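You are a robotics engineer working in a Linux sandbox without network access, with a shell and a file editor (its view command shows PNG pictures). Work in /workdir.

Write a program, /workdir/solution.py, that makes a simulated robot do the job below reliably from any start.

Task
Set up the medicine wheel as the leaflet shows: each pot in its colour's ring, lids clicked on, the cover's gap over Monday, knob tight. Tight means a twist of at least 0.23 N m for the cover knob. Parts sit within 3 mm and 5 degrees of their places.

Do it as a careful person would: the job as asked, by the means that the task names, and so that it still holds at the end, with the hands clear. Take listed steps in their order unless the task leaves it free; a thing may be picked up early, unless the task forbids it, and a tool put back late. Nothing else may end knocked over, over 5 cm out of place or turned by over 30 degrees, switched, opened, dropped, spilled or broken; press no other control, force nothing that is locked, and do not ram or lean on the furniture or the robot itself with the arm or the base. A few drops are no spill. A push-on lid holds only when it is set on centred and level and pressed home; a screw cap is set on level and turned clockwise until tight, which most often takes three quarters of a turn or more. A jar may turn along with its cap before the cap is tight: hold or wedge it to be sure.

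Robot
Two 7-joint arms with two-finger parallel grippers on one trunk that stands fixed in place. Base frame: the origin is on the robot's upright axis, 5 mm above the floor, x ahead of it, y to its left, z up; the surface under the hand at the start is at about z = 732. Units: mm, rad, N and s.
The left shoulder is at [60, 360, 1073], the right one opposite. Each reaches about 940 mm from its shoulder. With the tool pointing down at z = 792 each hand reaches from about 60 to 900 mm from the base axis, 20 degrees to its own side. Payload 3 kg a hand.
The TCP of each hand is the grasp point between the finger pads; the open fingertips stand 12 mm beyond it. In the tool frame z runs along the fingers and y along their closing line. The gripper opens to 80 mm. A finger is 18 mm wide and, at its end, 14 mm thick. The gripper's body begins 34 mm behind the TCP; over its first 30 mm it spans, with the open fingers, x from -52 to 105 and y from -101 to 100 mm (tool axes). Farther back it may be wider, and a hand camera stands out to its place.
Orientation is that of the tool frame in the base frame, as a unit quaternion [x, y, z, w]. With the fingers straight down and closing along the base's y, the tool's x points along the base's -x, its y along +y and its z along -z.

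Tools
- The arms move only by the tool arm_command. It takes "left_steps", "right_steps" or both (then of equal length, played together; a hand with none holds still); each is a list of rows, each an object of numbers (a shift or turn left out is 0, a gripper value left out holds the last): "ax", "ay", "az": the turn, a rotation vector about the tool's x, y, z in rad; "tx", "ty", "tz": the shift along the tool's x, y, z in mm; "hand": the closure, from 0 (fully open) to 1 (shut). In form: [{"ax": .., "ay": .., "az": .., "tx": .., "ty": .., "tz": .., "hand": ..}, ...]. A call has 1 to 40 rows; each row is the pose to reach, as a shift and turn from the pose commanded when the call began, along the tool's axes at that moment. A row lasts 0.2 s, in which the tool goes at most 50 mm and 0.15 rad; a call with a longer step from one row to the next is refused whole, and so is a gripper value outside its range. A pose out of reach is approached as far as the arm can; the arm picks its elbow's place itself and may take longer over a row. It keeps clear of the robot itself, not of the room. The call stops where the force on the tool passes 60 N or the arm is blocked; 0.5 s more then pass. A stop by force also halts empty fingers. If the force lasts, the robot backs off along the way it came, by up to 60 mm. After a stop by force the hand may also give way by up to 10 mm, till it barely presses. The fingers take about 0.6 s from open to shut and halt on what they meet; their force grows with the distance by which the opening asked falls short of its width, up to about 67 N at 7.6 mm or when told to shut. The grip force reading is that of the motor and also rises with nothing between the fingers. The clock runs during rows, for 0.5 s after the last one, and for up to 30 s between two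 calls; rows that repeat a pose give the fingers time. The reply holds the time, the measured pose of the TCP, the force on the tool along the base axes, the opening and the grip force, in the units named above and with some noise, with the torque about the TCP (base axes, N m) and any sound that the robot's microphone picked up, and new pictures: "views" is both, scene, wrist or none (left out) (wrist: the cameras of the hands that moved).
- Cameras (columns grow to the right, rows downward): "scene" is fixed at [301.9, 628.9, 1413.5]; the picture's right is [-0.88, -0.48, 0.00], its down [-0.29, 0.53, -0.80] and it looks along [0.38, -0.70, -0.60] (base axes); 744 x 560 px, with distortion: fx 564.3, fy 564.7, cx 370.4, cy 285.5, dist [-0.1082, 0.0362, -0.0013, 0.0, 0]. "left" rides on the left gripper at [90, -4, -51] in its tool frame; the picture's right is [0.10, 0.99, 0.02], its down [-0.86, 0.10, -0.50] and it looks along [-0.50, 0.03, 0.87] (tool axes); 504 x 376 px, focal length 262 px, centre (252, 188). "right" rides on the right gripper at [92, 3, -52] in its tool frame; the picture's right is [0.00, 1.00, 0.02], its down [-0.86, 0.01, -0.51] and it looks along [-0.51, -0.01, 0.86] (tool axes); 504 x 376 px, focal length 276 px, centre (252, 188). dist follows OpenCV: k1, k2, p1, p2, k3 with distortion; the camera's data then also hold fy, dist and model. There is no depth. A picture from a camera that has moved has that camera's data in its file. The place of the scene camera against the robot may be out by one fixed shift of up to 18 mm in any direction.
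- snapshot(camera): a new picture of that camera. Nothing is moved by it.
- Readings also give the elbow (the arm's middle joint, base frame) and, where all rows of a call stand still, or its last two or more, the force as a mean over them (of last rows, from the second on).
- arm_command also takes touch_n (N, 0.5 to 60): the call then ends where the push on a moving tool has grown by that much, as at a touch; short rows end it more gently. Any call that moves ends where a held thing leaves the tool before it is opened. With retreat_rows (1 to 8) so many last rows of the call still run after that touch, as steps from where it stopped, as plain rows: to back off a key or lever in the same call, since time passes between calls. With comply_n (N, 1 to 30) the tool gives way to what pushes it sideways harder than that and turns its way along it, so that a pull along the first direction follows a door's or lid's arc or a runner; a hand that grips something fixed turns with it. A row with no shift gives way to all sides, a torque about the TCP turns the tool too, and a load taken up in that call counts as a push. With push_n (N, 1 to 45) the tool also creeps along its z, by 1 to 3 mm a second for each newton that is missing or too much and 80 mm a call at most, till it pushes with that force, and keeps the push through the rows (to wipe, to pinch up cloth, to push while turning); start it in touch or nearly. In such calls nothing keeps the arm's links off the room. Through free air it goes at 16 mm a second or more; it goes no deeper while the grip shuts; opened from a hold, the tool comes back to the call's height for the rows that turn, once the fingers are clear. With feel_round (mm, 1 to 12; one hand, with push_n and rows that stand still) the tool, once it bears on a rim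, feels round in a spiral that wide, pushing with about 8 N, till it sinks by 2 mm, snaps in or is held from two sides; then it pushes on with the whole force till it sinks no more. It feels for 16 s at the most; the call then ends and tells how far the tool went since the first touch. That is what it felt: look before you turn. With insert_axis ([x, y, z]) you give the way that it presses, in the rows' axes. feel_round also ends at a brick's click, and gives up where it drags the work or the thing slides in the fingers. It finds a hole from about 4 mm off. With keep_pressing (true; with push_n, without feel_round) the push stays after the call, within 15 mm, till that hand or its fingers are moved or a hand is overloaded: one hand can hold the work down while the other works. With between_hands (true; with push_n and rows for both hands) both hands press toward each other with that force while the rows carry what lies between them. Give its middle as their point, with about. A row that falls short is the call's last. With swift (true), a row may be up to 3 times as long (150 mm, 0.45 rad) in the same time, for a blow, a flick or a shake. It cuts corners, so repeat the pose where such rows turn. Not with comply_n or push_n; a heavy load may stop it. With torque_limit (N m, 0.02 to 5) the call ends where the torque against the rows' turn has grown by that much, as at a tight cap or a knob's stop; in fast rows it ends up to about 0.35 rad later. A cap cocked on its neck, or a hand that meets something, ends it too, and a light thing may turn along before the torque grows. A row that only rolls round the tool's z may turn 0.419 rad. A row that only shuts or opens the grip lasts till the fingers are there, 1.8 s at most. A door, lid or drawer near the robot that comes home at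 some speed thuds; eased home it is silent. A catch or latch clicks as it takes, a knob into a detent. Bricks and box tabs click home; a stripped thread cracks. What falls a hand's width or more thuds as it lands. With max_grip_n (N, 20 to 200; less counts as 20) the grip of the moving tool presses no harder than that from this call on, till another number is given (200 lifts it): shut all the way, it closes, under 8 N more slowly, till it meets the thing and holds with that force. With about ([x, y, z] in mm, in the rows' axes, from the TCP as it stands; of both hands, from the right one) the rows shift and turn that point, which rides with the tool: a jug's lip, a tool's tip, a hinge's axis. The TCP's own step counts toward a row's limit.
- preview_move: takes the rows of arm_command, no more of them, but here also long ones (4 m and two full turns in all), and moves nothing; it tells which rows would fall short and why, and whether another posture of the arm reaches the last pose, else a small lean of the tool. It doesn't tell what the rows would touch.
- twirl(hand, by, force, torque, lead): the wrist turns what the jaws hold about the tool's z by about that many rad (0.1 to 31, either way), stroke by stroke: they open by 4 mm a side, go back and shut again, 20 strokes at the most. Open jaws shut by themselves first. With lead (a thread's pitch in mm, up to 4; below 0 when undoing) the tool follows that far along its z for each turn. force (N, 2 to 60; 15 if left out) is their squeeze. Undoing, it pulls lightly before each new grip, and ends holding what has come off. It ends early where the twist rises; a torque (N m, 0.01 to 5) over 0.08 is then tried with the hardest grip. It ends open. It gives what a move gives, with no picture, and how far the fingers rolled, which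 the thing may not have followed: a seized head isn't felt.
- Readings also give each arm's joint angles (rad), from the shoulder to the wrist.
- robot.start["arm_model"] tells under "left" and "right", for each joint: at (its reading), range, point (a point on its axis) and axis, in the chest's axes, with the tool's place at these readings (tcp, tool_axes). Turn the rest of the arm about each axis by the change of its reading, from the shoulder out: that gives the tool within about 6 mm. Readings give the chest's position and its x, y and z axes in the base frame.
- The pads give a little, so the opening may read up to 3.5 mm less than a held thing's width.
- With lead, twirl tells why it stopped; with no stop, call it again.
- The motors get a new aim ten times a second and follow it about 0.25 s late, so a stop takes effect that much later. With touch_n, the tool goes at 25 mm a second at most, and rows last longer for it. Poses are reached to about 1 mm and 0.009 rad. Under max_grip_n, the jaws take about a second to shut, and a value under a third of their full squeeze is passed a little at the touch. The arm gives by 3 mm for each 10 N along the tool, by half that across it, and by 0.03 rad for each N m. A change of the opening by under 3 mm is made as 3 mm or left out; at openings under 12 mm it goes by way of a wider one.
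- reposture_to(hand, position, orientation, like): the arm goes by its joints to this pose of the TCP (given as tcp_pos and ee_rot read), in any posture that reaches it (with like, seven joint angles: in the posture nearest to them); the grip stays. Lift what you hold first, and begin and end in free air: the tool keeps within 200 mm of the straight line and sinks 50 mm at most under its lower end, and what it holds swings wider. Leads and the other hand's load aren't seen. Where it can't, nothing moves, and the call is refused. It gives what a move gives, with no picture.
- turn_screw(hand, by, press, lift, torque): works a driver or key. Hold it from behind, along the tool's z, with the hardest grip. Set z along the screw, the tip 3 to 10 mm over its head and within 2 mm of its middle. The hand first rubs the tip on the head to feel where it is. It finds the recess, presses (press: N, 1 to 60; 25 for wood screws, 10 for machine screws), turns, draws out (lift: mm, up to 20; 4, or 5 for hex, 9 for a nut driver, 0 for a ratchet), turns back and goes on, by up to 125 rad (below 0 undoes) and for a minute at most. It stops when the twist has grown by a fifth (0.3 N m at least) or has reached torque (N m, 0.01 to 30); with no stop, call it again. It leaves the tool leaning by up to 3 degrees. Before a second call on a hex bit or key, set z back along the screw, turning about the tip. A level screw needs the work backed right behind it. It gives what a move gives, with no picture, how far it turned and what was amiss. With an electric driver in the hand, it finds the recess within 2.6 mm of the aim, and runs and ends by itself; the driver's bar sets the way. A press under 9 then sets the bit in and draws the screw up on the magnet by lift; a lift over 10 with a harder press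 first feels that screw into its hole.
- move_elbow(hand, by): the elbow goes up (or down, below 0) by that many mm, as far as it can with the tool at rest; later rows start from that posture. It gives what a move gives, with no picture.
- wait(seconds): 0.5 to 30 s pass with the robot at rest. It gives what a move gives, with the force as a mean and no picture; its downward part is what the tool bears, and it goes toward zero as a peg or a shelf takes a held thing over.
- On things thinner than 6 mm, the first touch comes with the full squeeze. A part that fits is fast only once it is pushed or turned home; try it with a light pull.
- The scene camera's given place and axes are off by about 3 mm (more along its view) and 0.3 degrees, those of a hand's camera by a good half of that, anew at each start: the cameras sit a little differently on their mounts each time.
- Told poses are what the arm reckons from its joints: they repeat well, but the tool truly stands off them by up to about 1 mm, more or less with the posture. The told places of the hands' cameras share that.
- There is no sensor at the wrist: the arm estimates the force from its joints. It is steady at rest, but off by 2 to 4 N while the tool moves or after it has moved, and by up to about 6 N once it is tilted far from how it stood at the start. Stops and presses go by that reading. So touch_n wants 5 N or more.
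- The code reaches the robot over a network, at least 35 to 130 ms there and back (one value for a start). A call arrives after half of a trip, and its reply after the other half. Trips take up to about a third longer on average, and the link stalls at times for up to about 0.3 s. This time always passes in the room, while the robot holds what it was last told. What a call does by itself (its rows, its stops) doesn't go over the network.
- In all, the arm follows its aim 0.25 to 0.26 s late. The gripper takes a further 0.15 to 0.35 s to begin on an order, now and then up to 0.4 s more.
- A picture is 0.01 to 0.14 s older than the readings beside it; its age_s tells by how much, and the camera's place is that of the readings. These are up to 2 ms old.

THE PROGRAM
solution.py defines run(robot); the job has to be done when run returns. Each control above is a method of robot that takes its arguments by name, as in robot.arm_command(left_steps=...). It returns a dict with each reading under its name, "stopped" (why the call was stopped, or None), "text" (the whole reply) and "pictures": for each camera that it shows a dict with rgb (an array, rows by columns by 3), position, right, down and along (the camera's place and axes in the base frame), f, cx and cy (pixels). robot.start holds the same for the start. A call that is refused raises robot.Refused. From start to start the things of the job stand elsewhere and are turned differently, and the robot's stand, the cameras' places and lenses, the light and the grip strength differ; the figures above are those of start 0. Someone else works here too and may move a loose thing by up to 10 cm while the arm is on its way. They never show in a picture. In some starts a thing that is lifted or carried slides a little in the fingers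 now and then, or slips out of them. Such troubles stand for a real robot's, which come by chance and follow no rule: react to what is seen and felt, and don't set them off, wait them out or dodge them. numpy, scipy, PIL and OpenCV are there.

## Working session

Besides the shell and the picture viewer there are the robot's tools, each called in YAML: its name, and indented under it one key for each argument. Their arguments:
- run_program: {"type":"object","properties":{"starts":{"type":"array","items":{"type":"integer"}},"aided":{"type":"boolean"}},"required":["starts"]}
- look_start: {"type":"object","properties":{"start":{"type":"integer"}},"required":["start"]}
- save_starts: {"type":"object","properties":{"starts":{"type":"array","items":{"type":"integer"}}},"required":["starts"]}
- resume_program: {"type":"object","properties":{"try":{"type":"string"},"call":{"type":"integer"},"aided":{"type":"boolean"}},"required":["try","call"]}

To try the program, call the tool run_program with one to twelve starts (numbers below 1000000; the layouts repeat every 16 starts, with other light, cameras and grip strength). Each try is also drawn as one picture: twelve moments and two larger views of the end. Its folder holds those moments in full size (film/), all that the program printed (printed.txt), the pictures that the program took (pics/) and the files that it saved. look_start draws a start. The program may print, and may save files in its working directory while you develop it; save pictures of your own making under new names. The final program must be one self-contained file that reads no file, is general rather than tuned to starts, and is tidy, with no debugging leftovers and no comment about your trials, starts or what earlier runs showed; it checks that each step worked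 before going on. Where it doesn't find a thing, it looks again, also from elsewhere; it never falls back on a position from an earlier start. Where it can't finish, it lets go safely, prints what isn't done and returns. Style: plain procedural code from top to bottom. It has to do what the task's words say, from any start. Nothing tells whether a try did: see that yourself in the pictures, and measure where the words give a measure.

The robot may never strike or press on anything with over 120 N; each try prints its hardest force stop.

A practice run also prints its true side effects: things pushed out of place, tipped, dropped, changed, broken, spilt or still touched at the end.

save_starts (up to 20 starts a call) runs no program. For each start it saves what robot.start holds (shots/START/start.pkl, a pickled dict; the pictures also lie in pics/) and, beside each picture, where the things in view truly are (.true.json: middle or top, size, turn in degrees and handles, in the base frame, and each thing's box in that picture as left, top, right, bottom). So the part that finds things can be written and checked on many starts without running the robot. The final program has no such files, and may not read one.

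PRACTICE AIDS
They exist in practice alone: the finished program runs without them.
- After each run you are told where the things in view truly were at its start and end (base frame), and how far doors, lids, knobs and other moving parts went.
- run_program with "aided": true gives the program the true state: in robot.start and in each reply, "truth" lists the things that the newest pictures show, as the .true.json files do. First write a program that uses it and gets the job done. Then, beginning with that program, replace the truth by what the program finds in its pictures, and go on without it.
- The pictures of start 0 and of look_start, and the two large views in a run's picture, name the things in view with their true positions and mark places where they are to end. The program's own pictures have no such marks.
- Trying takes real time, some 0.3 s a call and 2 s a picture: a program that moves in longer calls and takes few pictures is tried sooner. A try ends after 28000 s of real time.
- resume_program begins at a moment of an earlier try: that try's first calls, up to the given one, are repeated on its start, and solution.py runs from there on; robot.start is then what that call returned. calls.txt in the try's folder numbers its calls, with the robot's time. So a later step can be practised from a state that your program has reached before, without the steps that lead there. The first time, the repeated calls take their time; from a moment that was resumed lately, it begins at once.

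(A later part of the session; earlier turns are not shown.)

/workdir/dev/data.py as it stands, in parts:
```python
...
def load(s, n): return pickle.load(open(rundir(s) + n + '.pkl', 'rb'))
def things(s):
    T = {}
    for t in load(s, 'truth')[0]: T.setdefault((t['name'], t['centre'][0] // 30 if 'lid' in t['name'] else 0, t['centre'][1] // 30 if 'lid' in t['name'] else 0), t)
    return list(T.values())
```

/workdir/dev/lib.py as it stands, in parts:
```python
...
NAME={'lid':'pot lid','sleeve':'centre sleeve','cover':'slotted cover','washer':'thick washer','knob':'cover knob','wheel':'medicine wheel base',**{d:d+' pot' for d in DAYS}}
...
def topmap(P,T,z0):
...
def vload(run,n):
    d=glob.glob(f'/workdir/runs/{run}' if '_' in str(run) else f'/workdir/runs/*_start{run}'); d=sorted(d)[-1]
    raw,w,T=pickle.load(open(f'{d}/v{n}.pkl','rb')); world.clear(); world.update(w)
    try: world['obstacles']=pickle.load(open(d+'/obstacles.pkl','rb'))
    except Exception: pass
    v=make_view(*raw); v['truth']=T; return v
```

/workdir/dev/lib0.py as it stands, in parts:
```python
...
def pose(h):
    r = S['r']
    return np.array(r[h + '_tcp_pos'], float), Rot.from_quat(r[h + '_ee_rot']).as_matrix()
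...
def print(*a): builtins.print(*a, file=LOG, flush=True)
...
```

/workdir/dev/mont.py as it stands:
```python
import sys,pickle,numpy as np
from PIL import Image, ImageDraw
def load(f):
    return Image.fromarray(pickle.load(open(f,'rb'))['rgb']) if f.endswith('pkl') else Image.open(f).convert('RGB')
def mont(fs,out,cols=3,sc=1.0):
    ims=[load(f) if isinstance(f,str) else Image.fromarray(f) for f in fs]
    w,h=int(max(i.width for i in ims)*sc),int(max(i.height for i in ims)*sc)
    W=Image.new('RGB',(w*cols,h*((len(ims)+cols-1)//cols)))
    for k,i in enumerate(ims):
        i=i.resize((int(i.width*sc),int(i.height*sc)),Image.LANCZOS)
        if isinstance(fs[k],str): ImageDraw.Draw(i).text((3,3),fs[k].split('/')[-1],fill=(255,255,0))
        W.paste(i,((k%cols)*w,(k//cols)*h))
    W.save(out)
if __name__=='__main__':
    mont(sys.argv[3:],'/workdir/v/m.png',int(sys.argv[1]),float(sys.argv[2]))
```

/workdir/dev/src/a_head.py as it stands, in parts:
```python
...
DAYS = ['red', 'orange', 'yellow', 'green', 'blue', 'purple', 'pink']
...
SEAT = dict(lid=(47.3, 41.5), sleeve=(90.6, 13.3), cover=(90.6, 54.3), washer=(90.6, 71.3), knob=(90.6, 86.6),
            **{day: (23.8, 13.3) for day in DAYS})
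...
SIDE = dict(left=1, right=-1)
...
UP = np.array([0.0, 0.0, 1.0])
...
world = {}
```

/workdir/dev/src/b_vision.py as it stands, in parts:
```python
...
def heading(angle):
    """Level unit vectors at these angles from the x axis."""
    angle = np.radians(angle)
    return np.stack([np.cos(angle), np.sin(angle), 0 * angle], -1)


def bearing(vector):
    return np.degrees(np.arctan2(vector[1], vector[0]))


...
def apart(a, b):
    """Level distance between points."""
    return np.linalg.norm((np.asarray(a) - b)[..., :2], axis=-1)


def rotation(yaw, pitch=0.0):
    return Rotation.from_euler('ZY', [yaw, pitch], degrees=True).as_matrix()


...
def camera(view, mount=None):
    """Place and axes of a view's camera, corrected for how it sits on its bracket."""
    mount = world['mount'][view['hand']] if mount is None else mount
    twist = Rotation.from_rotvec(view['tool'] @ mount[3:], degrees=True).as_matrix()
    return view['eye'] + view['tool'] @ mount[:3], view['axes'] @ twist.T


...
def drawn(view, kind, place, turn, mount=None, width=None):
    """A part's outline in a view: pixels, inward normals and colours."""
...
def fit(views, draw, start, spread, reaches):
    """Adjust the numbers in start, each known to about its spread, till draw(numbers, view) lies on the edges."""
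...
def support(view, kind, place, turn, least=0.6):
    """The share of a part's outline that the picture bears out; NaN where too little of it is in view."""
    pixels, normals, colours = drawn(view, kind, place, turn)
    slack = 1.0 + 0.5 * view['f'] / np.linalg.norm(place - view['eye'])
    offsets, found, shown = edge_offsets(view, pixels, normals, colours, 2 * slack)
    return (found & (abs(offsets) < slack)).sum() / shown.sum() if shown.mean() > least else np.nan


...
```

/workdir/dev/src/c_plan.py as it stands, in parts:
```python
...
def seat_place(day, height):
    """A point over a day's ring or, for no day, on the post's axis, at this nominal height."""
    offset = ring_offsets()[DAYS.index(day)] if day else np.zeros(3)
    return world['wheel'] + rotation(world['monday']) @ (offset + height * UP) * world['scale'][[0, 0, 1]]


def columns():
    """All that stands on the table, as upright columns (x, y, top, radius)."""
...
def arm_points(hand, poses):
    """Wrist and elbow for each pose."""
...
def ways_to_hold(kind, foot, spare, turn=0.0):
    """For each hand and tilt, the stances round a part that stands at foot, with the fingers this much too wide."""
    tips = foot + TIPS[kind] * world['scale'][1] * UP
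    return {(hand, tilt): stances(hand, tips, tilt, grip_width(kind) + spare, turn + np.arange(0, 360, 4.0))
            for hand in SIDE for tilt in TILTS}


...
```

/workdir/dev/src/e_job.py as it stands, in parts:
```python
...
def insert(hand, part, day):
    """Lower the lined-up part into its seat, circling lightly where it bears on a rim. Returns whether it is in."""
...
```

View /workdir/v/m.png

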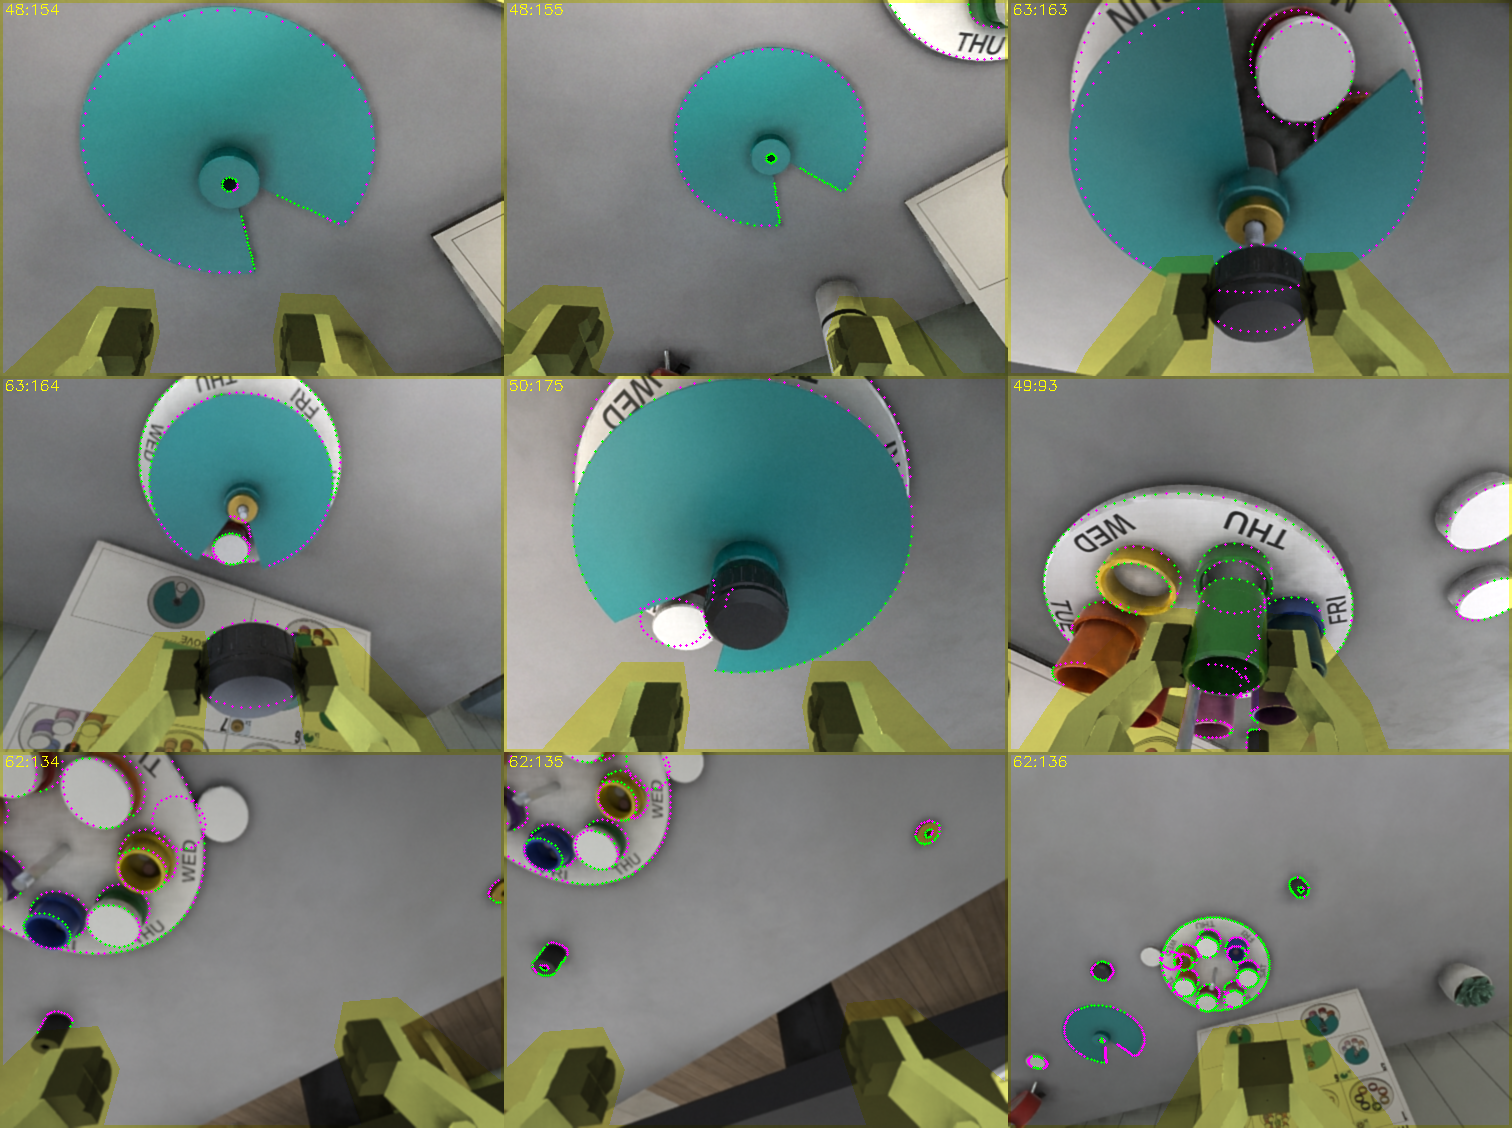

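```bash
cd /workdir/dev; cat > a5.py <<'E'
from lib import *
np.set_printoptions(precision=2,suppress=True,linewidth=200)
def TT(v):
    T=v['truth']
    if isinstance(T,dict): T=list(T.values())[0]
    if isinstance(T,dict): T=T['things']
    return T
for s in (48,49,50,51,52,57,58,59,61,62,63):
    d=sorted(glob.glob(f'/workdir/runs/*_start{s}'))[-1]; S={}
    for n in range(1,64,2):
        T=pickle.load(open(f'{d}/v{n}.pkl','rb'))[2]
        for t in TT(dict(truth=T)): S[t['name']]=t['size']
    vload(s,70); sc=world['scale']
    print(s,sc.round(3).tolist(),*[f"{k}:{S.get(NAME[k],[0]*3)[0]/2/sc[0]:.1f},{S.get(NAME[k],[0]*3)[2]/sc[1]:.1f}" for k in ('wheel','cover','red','lid','sleeve','washer','knob')])
E
OMP_NUM_THREADS=1 python3 a5.py; cat data.py
```

```text
48 [1.055, 0.974] wheel:105.2,90.4 cover:84.9,17.5 red:17.1,34.9 lid:19.9,11.3 sleeve:14.2,41.1 washer:12.8,7.2 knob:0.0,0.0
49 [0.886, 1.06] wheel:103.8,90.6 cover:84.1,17.0 red:16.9,34.0 lid:19.8,11.3 sleeve:14.1,40.6 washer:13.0,7.5 knob:0.0,0.0
50 [1.003, 1.045] wheel:103.6,90.9 cover:83.7,17.2 red:16.9,34.4 lid:19.4,11.5 sleeve:14.0,41.1 washer:13.0,7.7 knob:0.0,0.0
51 [0.991, 1.008] wheel:104.4,90.3 cover:84.7,16.9 red:17.1,34.7 lid:19.7,11.9 sleeve:14.1,40.7 washer:13.1,7.9 knob:0.0,0.0
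52 [1.018, 1.085] wheel:104.7,91.2 cover:84.5,17.5 red:16.7,34.1 lid:19.7,11.1 sleeve:13.8,41.5 washer:12.8,7.4 knob:0.0,0.0
57 [0.946, 0.875] wheel:104.6,91.4 cover:84.6,17.1 red:16.9,34.3 lid:19.6,11.4 sleeve:13.7,41.1 washer:13.2,8.0 knob:0.0,0.0
58 [0.963, 0.988] wheel:104.4,91.1 cover:84.6,17.2 red:17.1,34.4 lid:19.7,11.1 sleeve:14.0,41.5 washer:13.0,8.1 knob:0.0,0.0
59 [1.14, 1.0] wheel:103.5,91.0 cover:83.8,17.0 red:16.7,34.0 lid:19.3,11.0 sleeve:13.6,41.0 washer:12.7,8.0 knob:0.0,0.0
61 [1.003, 1.001] wheel:104.2,90.9 cover:84.2,17.0 red:16.9,34.0 lid:19.4,11.0 sleeve:14.0,41.0 washer:13.0,8.0 knob:0.0,0.0
62 [1.033, 0.902] wheel:104.5,90.9 cover:84.7,16.6 red:16.9,34.4 lid:19.8,11.1 sleeve:14.0,41.0 washer:13.1,7.8 knob:0.0,0.0
63 [1.057, 1.021] wheel:105.0,91.1 cover:85.2,17.6 red:17.0,34.3 lid:19.9,11.8 sleeve:14.2,41.1 washer:12.8,7.8 knob:0.0,0.0
import pickle, glob, json, numpy as np
def rundir(s): return glob.glob(f'/workdir/runs/00[89]_start{s}')[0] + '/'
def load(s, n): return pickle.load(open(rundir(s) + n + '.pkl', 'rb'))
def things(s):
    T = {}
    for t in load(s, 'truth')[0]: T.setdefault((t['name'], t['centre'][0] // 30 if 'lid' in t['name'] else 0, t['centre'][1] // 30 if 'lid' in t['name'] else 0), t)
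    return list(T.values())
```

```bash
cd /workdir/dev; cat >> lib.py <<'E'
def TT(T):
    if isinstance(T,dict): T=list(T.values())[0]
    if isinstance(T,dict): T=T['things']
    return T or []
def rdir(s): return sorted(glob.glob(f'/workdir/runs/*_start{s}'))[-1]
import re
np.set_printoptions(precision=2,suppress=True,linewidth=220)
E
cat > a6.py <<'E'
from lib import *
for s in (48,49,50,51,52,57,58,59,61,62,63):
    d=rdir(s); S={}
    for n in range(1,64,2):
        for t in TT(pickle.load(open(f'{d}/v{n}.pkl','rb'))[2]): S[t['name']]=t['size']
    true=(S[NAME['wheel']][0]/208.8+S[NAME['cover']][0]/168.8)/2
    vload(s,49); out=[f"survey {100*(world['scale'][0]/true-1):+.2f}"]
    last={}
    for l in open(d+'/log.txt'):
        m=re.match(r'\[\d+s c\d+ v(\d+)\] calibrate (\w+)',l)
        if m: last[m[2]]=int(m[1])
    for h,n in last.items():
        vload(s,n+1); out.append(f"{h} {100*(world['scale'][0]/true-1):+.2f} {world['mount'][h]}")
    print(s,S[NAME['wheel']],*out)
E
OMP_NUM_THREADS=1 python3 a6.py
```

```text
48 [222.0, 222.0, 88.0] survey -0.22 right +0.17 [-2.09 -1.81  3.06 -0.01  0.02  0.05] left -0.67 [ 2.64  0.4  -0.12 -0.03  0.17 -0.  ]
49 [184.0, 184.0, 96.0] survey -0.58 left +0.40 [-2.33 -0.36 -0.71 -0.03 -0.01  0.01] right +0.45 [-0.28 -1.34  0.28  0.01  0.02  0.04]
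50 [208.0, 208.0, 95.0] survey +0.32 right -0.10 [-1.39 -1.63  4.4  -0.08 -0.07  0.04] left +0.77 [-0.14 -1.17  1.23  0.11  0.13  0.01]
51 [207.0, 207.0, 91.0] survey -0.07 right +0.07 [-1.7   0.88  0.36  0.03 -0.03 -0.03] left -0.19 [-0.41 -0.15 -2.38  0.04  0.03  0.  ]
52 [213.0, 213.0, 99.0] survey -0.29 right +0.17 [-1.69 -0.41  2.23  0.11  0.03  0.01] left -0.19 [-0.28 -1.37 -1.    0.14  0.04  0.03]
57 [198.0, 198.0, 80.0] survey +0.36 left -0.47 [ 0.35 -2.38 -1.4   0.19  0.04  0.06] right -0.21 [ 0.52 -0.77  0.28  0.13  0.01  0.02]
58 [201.0, 201.0, 90.0] survey -0.09 right -0.09 [-0.89  0.3   1.02  0.09  0.09 -0.  ] left -0.11 [-2.38 -1.72  0.65  0.04 -0.13  0.04]
59 [236.0, 236.0, 91.0] survey -0.18 left +0.37 [-1.4  -0.63  1.19 -0.04  0.    0.02] right +0.82 [-2.75 -1.85  3.58  0.04 -0.07  0.05]
61 [209.0, 209.0, 91.0] survey -0.37 left -0.53 [-0.11 -0.49  0.28  0.    0.05  0.01] right +0.21 [-0.39 -1.49 -1.08  0.15  0.07  0.04]
62 [216.0, 216.0, 82.0] survey +0.24 left +0.03 [-1.84 -1.86  1.32 -0.02 -0.01  0.04] right -0.25 [-0.45  0.6   0.39 -0.11 -0.03 -0.02]
63 [222.0, 222.0, 93.0] survey -0.65 right +0.16 [-1.41 -1.98  1.96  0.08  0.03  0.05] left -0.75 [ 0.97 -1.39 -0.49 -0.05  0.07  0.04]
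```

```bash
cd /workdir/dev; cat > a7.py <<'E'
from lib import *
import lib
def project2(view, points, mount=None):
    mount=world['mount'][view['hand']] if mount is None else mount
    mount=np.append(mount,np.zeros(10-len(mount)))
    eye, axes = camera(view, mount[:6])
    local = (points - eye) @ axes.T
    u=local[..., :2] / np.maximum(local[..., 2:], 1)
    return u*(1+mount[9]/100*np.minimum((u**2).sum(-1,keepdims=True),3)) * view['f']*(1+mount[6]/100) + view['centre']+mount[7:9]
lib.project=project2
for s in (48,49,50,51,52,57,59,61,62,63):
    d=rdir(s); S={}
    for n in range(1,64,2):
        for t in TT(pickle.load(open(f'{d}/v{n}.pkl','rb'))[2]): S[t['name']]=t['size']
    true=(S[NAME['wheel']][0]/208.8+S[NAME['cover']][0]/168.8)/2
    last={}
    for l in open(d+'/log.txt'):
        m=re.match(r'\[\d+s c\d+ v(\d+)\] calibrate (\w+)',l)
        if m: last[m[2]]=int(m[1])
    SV=[vload(s,n) for n in range(1,49)]
    for h,n in last.items():
        V=[vload(s,k) for k in range(n-4,n+1)]; vload(s,n+1); z=world[h]['table']
        far=[v for v in SV if v['hand']==h and support(v,'wheel',world['wheel'],rotation(world['monday']),0.7)>0.3]
        q=fit(V+far,lambda n,v: drawn(v,'wheel',n[:3],rotation(n[3]),n[5:],n[4]),[*world['wheel'][:2],z,world['monday'],world['scale'][0],*world['mount'][h],0,0,0,0],
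              [10,10,.001,10,.1,1,1,2,.1,.1,.1,1,1,1,1],(3,2,1.5))
        print(s,h,len(far),f'{100*(q[4]/true-1):+.2f}',q[5:11],q[11:])
E
OMP_NUM_THREADS=1 python3 a7.py
```

```text
Traceback (most recent call last):
  File "/workdir/dev/a7.py", line 24, in <module>
    q=fit(V+far,lambda n,v: drawn(v,'wheel',n[:3],rotation(n[3]),n[5:],n[4]),[*world['wheel'][:2],z,world['monday'],world['scale'][0],*world['mount'][h],0,0,0,0],
  File "<string>", line 256, in fit
  File "/workdir/dev/a7.py", line 24, in <lambda>
    q=fit(V+far,lambda n,v: drawn(v,'wheel',n[:3],rotation(n[3]),n[5:],n[4]),[*world['wheel'][:2],z,world['monday'],world['scale'][0],*world['mount'][h],0,0,0,0],
                            ~~~~~^^^^^^^^^^^^^^^^^^^^^^^^^^^^^^^^^^^^^^^^^^^
  File "<string>", line 230, in drawn
  File "<string>", line 101, in camera
ValueError: matmul: Input operand 1 has a mismatch in its core dimension 0, with gufunc signature (n?,k),(k,m?)->(n?,m?) (size 7 is different from 3)
```

```bash
cd /workdir/dev; sed -i 's/^lib.project=project2/lib.project=project2\nlib.camera=lambda v,m=None: camera(v,None if m is None else m[:6])/' a7.py; OMP_NUM_THREADS=1 python3 a7.py
```

```text
48 right 21 -0.09 [-2.8  -1.71  2.8   0.    0.07  0.05] [ 0.18  0.07  0.8  -0.08]
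48 left 16 +0.03 [ 3.6   0.07 -1.94 -0.07  0.14 -0.05] [ 0.22 -0.27  0.44  0.15]
49 left 19 -0.33 [-3.83 -0.27 -0.1  -0.07  0.01  0.06] [-0.07  0.04  1.13  0.  ]
49 right 10 -0.28 [-1.44 -1.25  1.62 -0.02 -0.09  0.11] [-0.27  0.13  0.97  0.21]
50 right 19 +0.01 [-1.26 -1.99  4.01 -0.12 -0.12  0.05] [ 0.07 -0.33  0.48  0.04]
50 left 18 +0.19 [-0.92 -1.27  1.66  0.12  0.21 -0.03] [ 0.14 -0.19  0.26  0.11]
51 right 14 -0.00 [-2.1   0.9   0.18 -0.02 -0.13  0.03] [ 0.    0.15  1.12 -0.13]
51 left 9 +0.05 [-0.65 -0.61 -2.84  0.02 -0.02  0.01] [-0.03 -0.54  0.91 -0.51]
52 right 8 -0.11 [-2.17 -0.33  2.3   0.07  0.03 -0.01] [ 0.1   0.5   0.52 -0.06]
52 left 8 -0.48 [-0.63 -1.19 -1.54  0.16  0.13  0.02] [ 0.42  0.35  0.37 -0.04]
57 left 16 +0.04 [ 1.11 -2.47 -2.26  0.16 -0.06  0.04] [0.04 0.12 0.25 0.02]
57 right 12 -0.04 [ 0.96 -0.48 -0.12  0.18 -0.11  0.04] [ 0.08  0.16  0.41 -0.02]
59 left 21 -0.03 [-1.75 -0.21  1.27 -0.04 -0.08  0.2 ] [ 0.23  0.04  0.79 -0.01]
59 right 17 -0.16 [-3.94 -2.16  4.65  0.01 -0.07 -0.09] [ 0.17  0.11  0.7  -0.06]
61 left 19 -0.31 [ 0.25  0.05  0.13 -0.04 -0.07  0.13] [-0.07  0.55  0.3  -0.02]
61 right 18 -0.12 [-0.9  -1.17 -1.19  0.12  0.07  0.09] [ 0.17  0.45  0.75 -0.06]
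62 left 20 -0.15 [-2.26 -2.08  1.37  0.02 -0.07 -0.21] [ 0.04  0.17  0.69 -0.16]
62 right 13 -0.17 [-0.35  0.48 -0.33 -0.13  0.   -0.1 ] [ 0.22  0.19  0.28 -0.01]
63 right 20 -0.29 [-2.46 -2.06  1.84  0.04  0.12  0.25] [ 0.11 -0.37  0.9   0.25]
63 left 10 -0.53 [ 1.56 -2.21 -1.64 -0.1   0.05 -0.03] [ 0.34 -0.71  0.31  0.21]
```

```bash
cd /workdir; grep -A22 "PLAN green" runs/012_start49/log.txt | grep -v "] part\|] wheel" | cut -c1-170; sed -n '/^210 /,/^214 /p' runs/012_start49/replies.txt | sed 's/q \[[^]]*\]//' | cut -c1-170; grep "press\|insert lid\|FELT lid" runs/012_start63/log.txt | cut -c1-170; grep -A30 "PLAN cover" runs/012_start59/log.txt | tail -3; tail -3 runs/012_start59/log.txt
```

```text
[255s c195 v88] PLAN green pot green left [455.54 309.52 731.1   48.     0.  ] [576.87  51.48 744.93  47.78   0.  ] 1.38 False
[265s c203 v91] hold green [ 0.48  0.   30.7   0.  ]  0.0 -0.68
[269s c206 v92] slide green -0.75 0.95 0.95
[274s c210 v93] insert green 5.3 [-1.  -1.1  4.7]
[277s c211 v93] circled -0.4 [-0.1  1.2  9.3]
[279s c213 v93] FELT green 1.3 5.5
[282s c214 v93] circled -0.4 [-1.6  2.6  7.1]
[284s c216 v93] FELT green 2.2 5.5
[286s c217 v93] circled -0.2 [ 0.4 -1.4  7.5]
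[288s c219 v93] FELT green 3.2 5.3
[300s c226 v95] PLAN yellow pot yellow left [435.5  263.46 731.1   24.     0.  ] [616.15  23.06 744.88  23.89   0.  ] 1.12 False
[308s c234 v98] hold yellow [ 0.05  0.   30.3   0.  ]  0.0 -0.88
[312s c237 v99] slide yellow 0.0 0.95 0.95
[318s c241 v100] insert yellow -0.1 [1.9 1.5 3.7]
--
[320s c244 v101] PLAN green pot green left [495.   315.   730.91 -72.05   0.  ] [576.88  50.48 744.96 -88.18   0.  ] 3.57 False
[330s c252 v104] hold green [-0.52  0.   30.2   0.  ]  0.0 -0.68
[334s c255 v105] slide green -0.5 0.93 0.93
[339s c259 v106] insert green 0.19 [ 1.4 -0.5  3.2]
[342s c262 v107] sits green [ 0.38 -0.29  0.  ] 0.64 -20.28
[342s c262 v107] PLAN lid blue left [703.48 430.83 715.21  40.01   0.  ] [573.91  98.09 758.74  40.04   0.  ] 3.07 False
[356s c271 v110] hold lid [-0.01  0.   14.1   0.  ]  0.0 -0.93
[361s c274 v111] slide lid 0.25 0.92 0.92
[365s c278 v112] insert lid -0.14 [ 1.  -0.4  4.5]
[368s c281 v113] sits lid [ 0.9   0.03 -0.  ] 0.88 -3.91
[374s c285 v113] press blue -0.21 [ 1.24 -0.89 -1.81] 13.77 [ 0.5 -0.7  4.4] [-4.7  3.  30.4] heard: snap 0.0
[376s c287 v113] PLAN lid red left [474.04 158.43 715.21 -63.99   0.  ] [679.23  81.05 758.96 -56.25   0.  ] 2.75 False
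210 274.1 left 12 {'touch_n': 7} [577.9, 51.9, 750.9] F [-1.0, -1.1, 4.7] T [0.24, -0.12, -0.02] gap 29.0  ["stopped in row 8 (left hand): the force on the tool changed b
211 276.9 left 11 {} [577.6, 51.7, 750.5] F [-0.1, 1.2, 9.3] T [0.27, -0.35, 0.11] gap 29.0  []
212 277.7 left 1 {} [577.3, 51.4, 751.0] F [-0.3, 0.6, 5.1] T [0.24, -0.24, -0.05] gap 29.0  []
213 278.9 left 5 {'touch_n': 7} [577.7, 51.4, 751.1] F [-0.4, -0.4, 2.4] T [0.02, -0.03, -0.09] gap 29.0  ["stopped in row 3 (left hand): the force on the tool changed by
214 281.7 left 11 {} [577.7, 51.3, 750.7] F [-1.6, 2.6, 7.1] T [0.1, -0.46, 0.06] gap 29.0  []
[335s c250 v105] insert lid -1.59 [0.  0.8 1. ]
[360s c269 v111] insert lid 4.59 [ 0.2 -0.1  1. ]
[365s c272 v111] FELT lid 1.3 2.69
[370s c275 v111] FELT lid 2.2 -1.41
[394s c294 v117] insert lid 5.47 [-0.4  0.4  2.8]
[399s c297 v117] FELT lid 1.3 1.77
[424s c316 v123] insert lid -1.25 [0.8 1.  1.8]
[445s c335 v129] insert lid -1.23 [-0.8  0.   1.4]
[467s c354 v135] insert lid -1.82 [-1.3  0.   1.5]
[488s c373 v141] insert lid 3.71 [-1.9  0.5  2.3]
[493s c376 v141] FELT lid 1.3 -1.69
[587s c444 v154] wheel [688.1   72.54 718.31] 254.93 0.77
[587s c444 v154] sits sleeve [0.28 0.53 0.  ] 0.55 103.61
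[592s c445 v154] END cpu 49.63
```

```bash
cd /workdir; ls runs/012_start49/film; python3 -c "
from PIL import Image
import glob
fs=sorted(glob.glob('runs/012_start49/film/*'))
print([Image.open(f).size for f in fs if f.endswith(('png','jpg'))])
"
```

```text
00_0s.png
01_27s.png
02_83s.png
03_117s.png
04_149s.png
05_193s.png
06_269s.png
07_339s.png
08_424s.png
09_525s.png
10_731s.png
11_818s.png
[(640, 400), (640, 400), (640, 400), (640, 400), (640, 400), (640, 400), (640, 400), (640, 400), (640, 400), (640, 400), (640, 400), (640, 400)]
```

View /workdir/runs/012_start49/film.png

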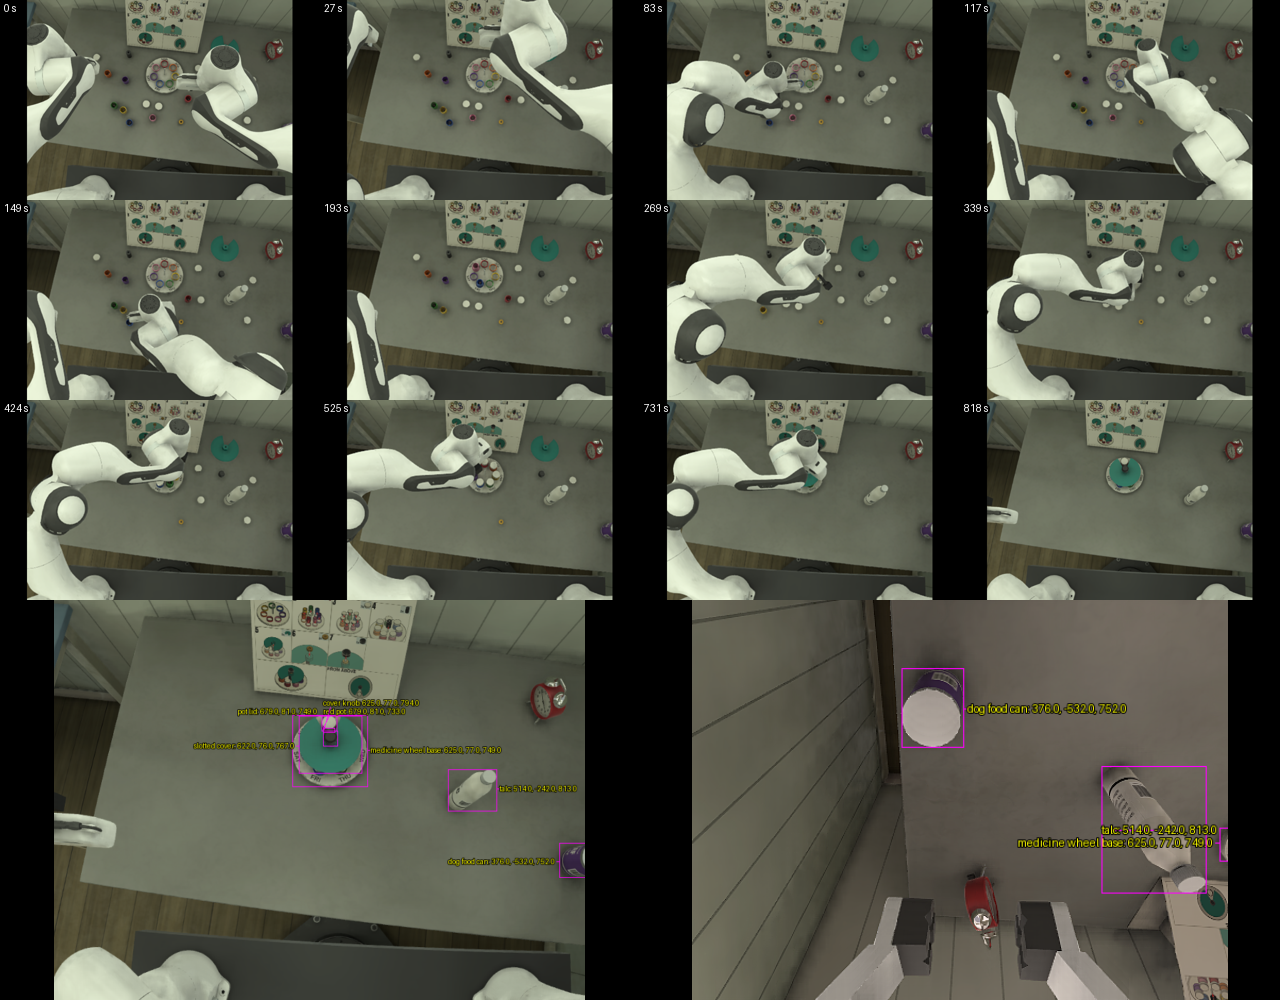

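```bash
cd /workdir/dev; cat > a8.py <<'E'
from lib import *
out=[]
for s in sys.argv[1:]:
    d=rdir(s); R={int(l.split()[0]):l for l in open(d+'/replies.txt')}
    for l in open(d+'/log.txt'):
        m=re.match(r'\[\d+s c(\d+) v(\d+)\] (insert|FELT) (\w+) (.*)',l)
        if not m or m[4] not in DAYS: continue
        z=float(m[5].split()[0 if m[3]=='insert' else -1])
        if z>6.5: continue
        v=vload(s,m[2]); tcp=np.array(eval(re.search(r'\} (\[.*?\]) F',R[int(m[1])])[1]))
        p=(seat_place(None,90.6)-tcp)@v['tool']
        L=world[v['hand']]['load']; t=[t for t in TT(v['truth']) if t['name']==NAME[L['kind']]]
        out.append((p[0],s,m[4],z,p,t[0]['tilt'] if t else None))
for o in sorted(out,key=lambda o:o[0]): 
    if o[0]<30: print(*o[1:])
E
OMP_NUM_THREADS=1 python3 a8.py 48 49 50 51 52 57 58 59 61 62 63
```

```text
59 yellow -0.13 [-66.77  16.71 -47.77] 0
59 orange -0.27 [-65.77 -22.84 -48.08] 0
48 pink 0.24 [-64.2    3.93 -46.26] 0
48 red 0.4 [-63.37  13.   -45.92] 0
63 blue -0.08 [-62.57  16.7  -49.86] 0
62 green -0.01 [-61.06 -15.71 -42.59] 0
52 pink -0.12 [-60.14 -17.52 -53.83] 0
61 pink 1.35 [-57.91  20.95 -47.  ] 0
58 red 0.07 [-56.73  15.87 -47.92] 0
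49 green 5.3 [-51.75 -16.58 -46.03] 0
49 green 5.5 [-51.53 -16.64 -45.83] 0
49 green 5.5 [-51.39 -16.63 -45.83] 0
49 green 5.3 [-51.03 -16.83 -46.03] 0
50 orange -0.31 [-47.63 -38.86 -51.46] 0
52 red 0.25 [-45.02 -43.16 -53.28] 0
52 blue -0.19 [-43.21  44.71 -53.88] 0
51 red -0.06 [-38.38 -48.04 -48.46] 0
50 pink 0.0 [-37.92  48.9  -50.88] 0
59 purple 0.21 [-36.83 -65.64 -37.08] 0
62 pink -0.51 [-35.27 -53.43 -43.27] 0
63 purple -0.4 [-35.04 -60.44 -39.35] 0
48 green -0.15 [-35.04  61.84 -33.11] 0
59 pink 0.24 [-34.19  68.45 -34.42] 0
59 green -0.25 [-34.1  -63.73 -42.92] 0
50 purple 0.07 [-32.82  59.4  -38.09] 0
50 red 0.17 [-32.49  59.51 -37.53] 0
63 orange 0.18 [-32.4   63.61 -36.48] 0
49 blue -0.3 [-31.97 -43.52 -51.86] 0
57 green 0.32 [-31.9  -49.54 -39.99] 0
50 blue 0.33 [-31.88  52.57 -49.86] 0
61 purple -0.25 [-31.88  52.66 -48.45] 0
51 purple 0.4 [-31.65  52.17 -48.78] 0
61 orange 0.2 [-31.35 -53.44 -48.09] 0
48 yellow -0.28 [-31.23  63.31 -34.46] 0
63 green 0.41 [-30.9   57.23 -48.91] 0
59 red -0.05 [-30.88  63.01 -48.29] 0
57 yellow 0.29 [-30.61 -49.45 -40.97] 0
62 orange -0.09 [-30.41  56.17 -41.95] 0
62 blue 0.08 [-30.33 -56.31 -41.97] 0
49 yellow -0.1 [-29.8   46.07 -51.66] 0
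58 pink 0.15 [-29.73  50.9  -48.33] 1
51 blue 0.4 [-29.51  56.1  -43.81] 0
48 purple 0.45 [-29.16  57.78 -46.44] 0
52 purple -0.05 [-28.21  56.82 -52.89] 0
61 yellow 0.28 [-28.19 -54.53 -47.7 ] 0
52 orange 0.34 [-28.14 -55.53 -53.39] 0
51 pink -0.05 [-27.83  53.74 -48.82] 0
61 red 0.68 [-27.43  54.3  -47.7 ] 0
58 orange 0.11 [-25.87 -53.32 -47.33] 0
58 yellow -1.04 [ 22.83 -50.66 -48.43] 0
49 purple 0.1 [ 23.57 -48.81 -50.9 ] 0
58 purple 0.26 [ 24.07  47.64 -46.98] 0
49 green 0.19 [ 25.53  47.72 -51.43] 0
51 yellow 0.18 [ 27.88  54.58 -49.18] 0
57 pink 0.47 [ 27.91  56.23 -31.82] 0
58 blue -0.12 [ 28.16 -52.53 -47.88] 0
49 red -0.1 [ 28.19 -46.95 -51.23] 0
61 blue 0.14 [ 28.47 -55.69 -47.69] 0
62 purple -0.15 [ 28.56 -56.8  -42.67] 0
62 yellow 0.16 [ 28.8   56.61 -42.43] 0
57 orange 0.38 [ 28.87  55.62 -31.24] 0
57 red 0.47 [ 29.26  51.13 -40.84] 0
50 yellow 0.02 [ 29.44 -49.81 -55.19] 0
51 orange 0.24 [ 29.73 -53.42 -48.13] 0
```

```bash
cd /workdir/dev; cat > a9.py <<'E'
from lib import *
s,n,kind=sys.argv[1:4]
vload(s,n); world['left']['load']=world['right']['load']=None
parts=[p for p in world['parts'] if p['kind']==kind and not p['seated']]
for p in parts:
    print(p['place'],world['table'],world['wheel'])
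    W=ways_to_hold(kind,p['place'],8,p['yaw'])
    print('take',{k:(round(c.min(),1),int(P[c.argmin()][3])) for k,(P,c) in W.items() if c.min()<1e9})
    ob=world['obstacles']; near=ob[np.argsort(apart(ob[:,:3],p['place']))[:6]]; print(near-[*p['place'],0])
lidded=[p['day'] for p in world['parts'] if p['kind']=='lid' and p['seated']]
for day in ([d for d in DAYS if d not in lidded] if kind=='lid' else [None]):
    W=ways_to_hold(kind,seat_place(day,SEAT[kind][1]),5,world['monday'])
    print('put',day,{k:(round(c.min(),1),int(P[c.argmin()][3])) for k,(P,c) in W.items() if c.min()<1e9})
E
OMP_NUM_THREADS=1 python3 a9.py 59 154 cover | sed 's/np.float64//g'; OMP_NUM_THREADS=1 python3 a9.py 62 159 lid | sed 's/np.float64//g'
```

```text
[ 902.62 -198.82  718.5 ] 718.6 [687.76  72.54 718.27]
take {('right', 32): ((39446.8), 0), ('right', -32): ((39447.5), 180)}
[[ 49.1  132.98  32.57   4.06]
 [ 39.22 141.13  39.29   4.57]
 [ 36.9  146.4   34.17   4.18]
 [ 63.19 137.71  66.9    6.68]
 [ 56.89 141.21  43.3    4.88]
 [ 61.92 141.44  76.19   7.39]]
put None {('left', 0): ((0.5), -17), ('left', 8): ((1.3), -13), ('left', -8): ((1.3), -17), ('left', 16): ((2.1), -9), ('left', -16): ((2.1), -21), ('left', 24): ((3.2), -25), ('left', -24): ((2.9), 18), ('left', 32): ((367.8), -105), ('left', -32): ((3.8), -81), ('right', 0): ((0.5), 34), ('right', 8): ((1.3), 38), ('right', -8): ((1.5), 114), ('right', 16): ((2.1), 42), ('right', -16): ((2.3), 118), ('right', 24): ((3.2), 34), ('right', -24): ((3.1), 130), ('right', 32): ((493.5), -1), ('right', -32): ((3.9), 130)}
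[ 879.13 -393.62  616.4 ] 616.4 [672.39  57.98 616.39]
take {}
[[ 52.51 -10.32  91.58   9.14]
 [ 58.02 -19.97  99.98   9.78]
 [ 56.64 -31.34 107.27  10.34]
 [ 63.18 -15.49 108.94  10.46]
 [ 57.83 -41.84 105.22  10.18]
 [ 69.14 -18.14 109.16  10.48]]
put yellow {('left', 0): ((1.6), -61), ('left', 8): ((2.2), -9), ('left', -8): ((1.9), -57), ('left', 16): ((2.5), -13), ('left', -16): ((2.4), -53), ('left', 24): ((3.1), -17), ('left', -24): ((3.5), -49), ('left', 32): ((4.0), -21), ('left', -32): ((4.7), -197), ('right', 0): ((1.8), 118), ('right', 8): ((2.1), 122), ('right', -8): ((2.7), 170), ('right', 16): ((2.6), -13), ('right', -16): ((3.0), 166), ('right', 24): ((3.1), -17), ('right', -24): ((3.2), -49), ('right', 32): ((4.1), -17), ('right', -32): ((4.1), -45)}
```

```bash
cd /workdir/dev; cat > m1.py <<'E'
from lib import *
from mont import mont
ims=[]
for a in sys.argv[1:]:
    s,n=a.split(':'); d=rdir(s); S={}
    for k in range(1,int(n),1):
        for t in TT(pickle.load(open(f'{d}/v{k}.pkl','rb'))[2]): S[t['name']]=t
    vload(s,n); im=topmap(world['obstacles'][:,:3],list(S.values()),world['table'])
    for c in columns()[:-len(world['obstacles'])]: cv2.circle(im,(int((800-c[1])/2),int((1150-c[0])/2)),int(c[3]/2),(0,255,0))
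    ims.append(im); print([(t['name'],t['centre'],t['size']) for t in S.values() if t['name'] not in NAME.values()])
    ims.append(cv2.resize(cv2.imread(sorted(glob.glob(d+'/film/*'))[-1])[...,::-1],(800,500)))
mont(ims,'/workdir/v/m.png',2,0.85)
E
OMP_NUM_THREADS=1 python3 m1.py 59:154 62:159
```

```text
[]
[]
```

View /workdir/v/m.png

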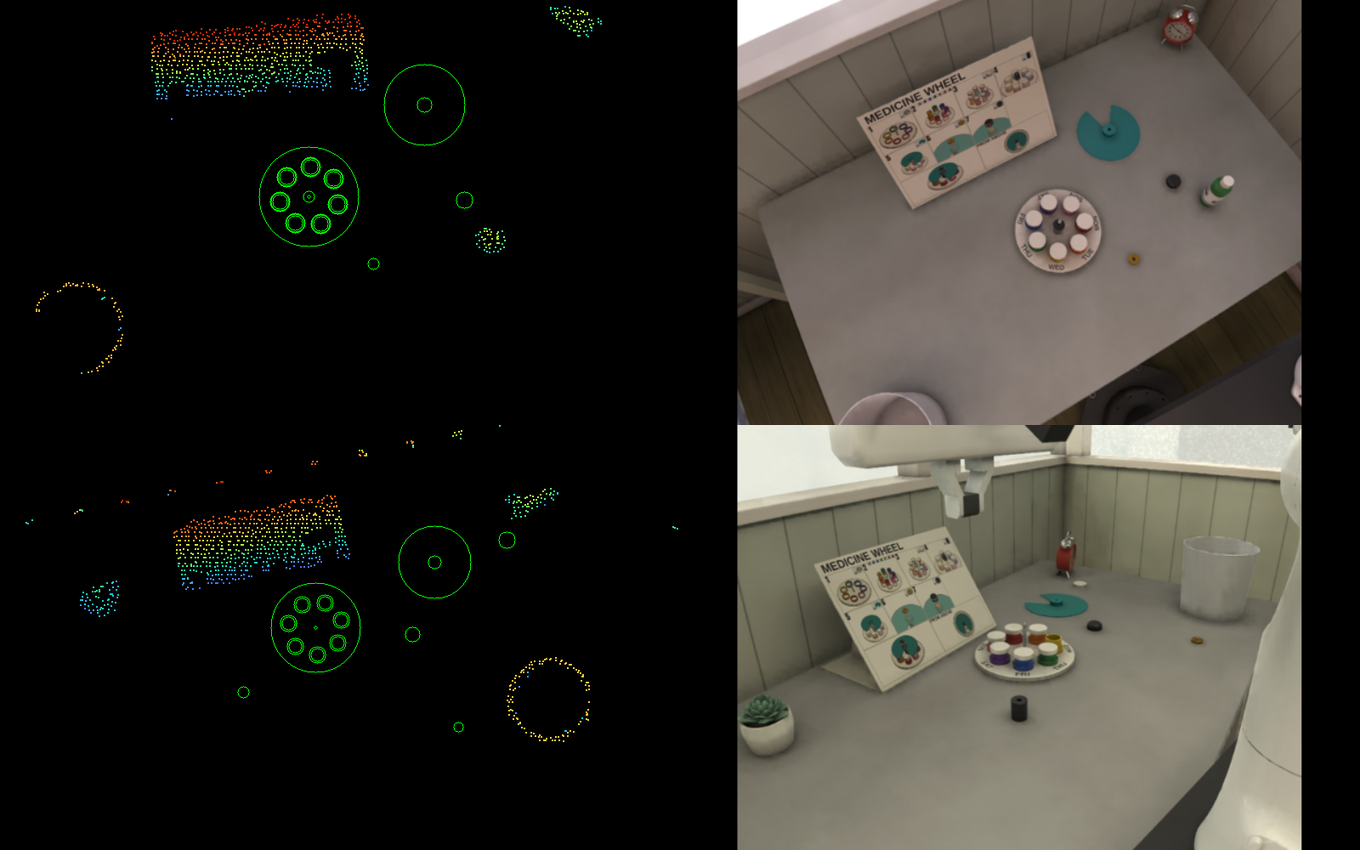

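```bash
cd /workdir/dev; cat > k2.py <<'E'
from lib import *
AM=load(16,'start')['arm_model']
if __name__=='__main__': print(AM['right'] if len(str(AM['right']))<1800 else AM['right'].keys())
E
OMP_NUM_THREADS=1 python3 k2.py; cat k1.py | head -30
```

```text
{'at': [0.09041, -0.35256, 0.09495, 2.57611, 0.04154, 0.9163, 0.15638], 'range': [[-2.86234, 2.86234], [-1.72788, 1.72788], [-2.86234, 2.86234], [0.10472, 3.03687], [-2.86234, 2.86234], [-0.57596, 3.12414], [-3.64774, 2.07694]], 'point': [[60.0, -360.0, 0.0], [60.0, -360.0, 0.0], [-48.7, -369.8, 296.6], [27.4, -355.1, 324.9], [377.6, -297.2, 156.8], [377.6, -297.2, 156.8], [464.6, -283.6, 49.9]], 'axis': [[0.0, 0.0, 1.0], [-0.0902, 0.9959, 0.0], [-0.3439, -0.0312, 0.9385], [-0.1784, 0.9834, -0.0327], [0.7843, 0.122, -0.6082], [-0.1535, 0.9881, 0.0003], [0.0006, 0.0004, -1.0]], 'slides': [False, False, False, False, False, False, False], 'tcp': [464.7, -283.6, -50.1], 'tool_axes': [[-1.0, 0.0023, -0.0006], [0.0023, 1.0, 0.0004], [0.0006, 0.0004, -1.0]]}
from lib import *
np.set_printoptions(precision=2,suppress=True,linewidth=200)
def fk(m,q,chest):
    R=np.eye(3); t=np.zeros(3); P=[]
    for a,p,ax,qq in zip(m['at'],m['point'],m['axis'],q):
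        P.append(R@p+t+chest); r=Rotation.from_rotvec(np.array(ax)*(qq-a)).as_matrix(); t=t+R@(p-r@np.array(p)); R=R@r
    return np.array(P),R@m['tcp']+t+chest
out=[]
for s in range(16,32):
    st=load(s,'start')
    for h,p,R,q in load(s,'truth')[1][12:]:
        P,tcp=fk(st['arm_model'][h],q,np.array(st['chest position']))
        S,E,W=P[0],P[3],P[4]; F=p-207*R[:,2]; az=bearing(F-S); yaw=bearing(-R[:,0]); sg=SIDE[h]
        n=np.cross(UP,heading(az))
        out.append([apart(F,S),F[2]-S[2],wrapped(yaw-az)*sg,(E-S)@n*sg,(W-S)@n*sg,np.linalg.norm(W-S),np.degrees(q[6])*sg,wrapped(np.degrees(q[6])-yaw+az)*sg,*q,np.linalg.norm(tcp-p),sg])
out=np.array(out); print(np.percentile(out,[0,5,50,95,100],axis=0).round(1))
print(out[np.argsort(out[:,0])[::14]].round(1)); print(st['arm_model']['right']['range'],st['chest position'])
```

```bash
cd /workdir/dev; cat > k2.py <<'E'
from lib import *
AM=load(16,'start')['arm_model']
def fk(h,q):
    m=AM[h]; chest=np.array([0,0,1072.9]); R=np.eye(3); t=np.zeros(3); P=[]; A=[]
    for a,p,ax,qq in zip(m['at'],m['point'],m['axis'],q):
        P.append(R@p+t+chest); A.append(R@ax); r=Rotation.from_rotvec(np.array(ax)*(qq-a)).as_matrix(); t=t+R@(p-r@np.array(p)); R=R@r
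    return np.array(P),np.array(A),R@m['tcp']+t+chest,R@np.array(m['tool_axes']).T
if __name__=='__main__':
  out=[]
  for s in (48,49,50,51,59,61,62,63):
    for l in list(open(rdir(s)+'/replies.txt'))[30::3]:
        h=l.split()[2]; q=eval(re.search(r' q (\[.*?\])',l)[1]); P,A,tcp,R=fk(h,q)
        yaw=bearing(R[:,1])-90; pose=np.array([[*tcp,yaw,np.degrees(np.arcsin(R[:,2]@heading(yaw)))]])
        w,e=arm_points(h,pose); n=np.cross(UP,heading(bearing(w[0]-P[0])))*SIDE[h]
        out.append([np.linalg.norm(P[4]-P[0]),np.linalg.norm(w[0]-P[0]),(P[4]-w[0])@n,(P[4]-w[0])[2],(P[3]-e[0])@n,(P[3]-e[0])[2],pose[0,4],q[2]*SIDE[h],q[3],q[4]*SIDE[h],q[5],A[5][2]*SIDE[h]])
  out=np.array(out)
  for lo,hi in ((200,450),(450,550),(550,650),(650,690),(690,730)):
    o=out[(out[:,0]>lo)&(out[:,0]<hi)]; print(lo,hi,len(o)); print(np.percentile(o,[1,50,99],axis=0))
E
OMP_NUM_THREADS=1 python3 k2.py; python3 - <<'E'
import sys; sys.path.insert(0,'/workdir/dev')
from data import *
for s in (27,30): print([(t['name'],t['centre'],t['size']) for t in things(s) if not any(k in t['name'] for k in (' pot','pot lid','wheel','sleeve','washer','knob'))], [t['centre'] for t in things(s) if t['name']=='pot lid'])
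E
```

```text
200 450 113
[[ 223.22  222.43  -77.68   -0.48 -123.99  -42.93   -0.38   -1.14    2.27   -1.85   -0.29   -0.24]
 [ 395.02  392.47    3.45   -0.04    4.92   -1.56    0.03   -0.02    2.46    0.01    0.43   -0.  ]
 [ 449.    449.12   66.91   25.13  172.94   -0.44   16.08    1.3     3.      0.63    1.61    0.24]]
450 550 204
[[ 451.5   446.03  -50.93   -0.57 -135.6   -62.17  -15.4    -0.55    1.88   -1.09    0.13   -0.16]
 [ 514.45  512.12   16.76   -0.05   47.88   -5.56   -0.      0.25    2.02   -0.26    0.62   -0.  ]
 [ 549.25  548.89   59.97   11.36  171.56   -0.46   23.47    0.9     2.26    0.63    0.88    0.12]]
550 650 379
[[ 551.12  545.2   -42.72   -4.76 -151.46 -103.71   -0.35   -0.97    1.37   -1.19    0.4    -0.25]
 [ 599.    594.8    11.56   -0.05   37.24   -6.73    0.01    0.12    1.65   -0.1     0.82    0.  ]
 [ 648.2   647.36   52.85    1.01  201.36   -0.41   24.01    1.11    1.87    0.78    1.08    0.12]]
650 690 138
[[ 651.3   649.55  -33.3    -2.36 -109.99  -48.89  -26.14   -0.47    1.05   -0.76    0.43   -0.28]
 [ 670.28  669.14    7.09   -0.06   19.57   -5.32    0.06    0.11    1.21   -0.07    0.92   -0.  ]
 [ 689.25  688.01   29.09    2.64   92.58   -0.49   24.09    2.29    1.35    0.92    1.37    0.35]]
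690 730 63
[[690.23 686.84 -24.77  -7.97 -75.38 -46.32 -22.23  -0.51   0.82  -0.91   0.56  -0.33]
 [696.51 695.4    3.34  -0.06   8.18  -7.39   0.33   0.28   0.97  -0.2    1.03   0.  ]
 [707.91 705.5   25.93   3.02  72.33  -0.73  24.15   2.39   1.04   0.86   1.4    0.23]]
[('slotted cover', [896.0, -198.0, 727.0], [191.0, 182.0, 17.0])] [[484.0, -376.0, 724.0], [748.0, -419.0, 724.0], [511.0, -161.0, 724.0], [738.0, -289.0, 724.0], [714.0, -208.0, 724.0]]
[('slotted cover', [823.0, -225.0, 624.0], [175.0, 166.0, 15.0]), ('small pail', [503.0, -491.0, 707.0], [190.0, 185.0, 181.0]), ('succulent', [753.0, 569.0, 663.0], [80.0, 80.0, 93.0])] [[522.0, 102.0, 622.0], [455.0, -18.0, 622.0], [586.0, 417.0, 622.0], [696.0, -441.0, 622.0], [494.0, -121.0, 622.0], [596.0, -108.0, 622.0], [880.0, -394.0, 622.0]]
```

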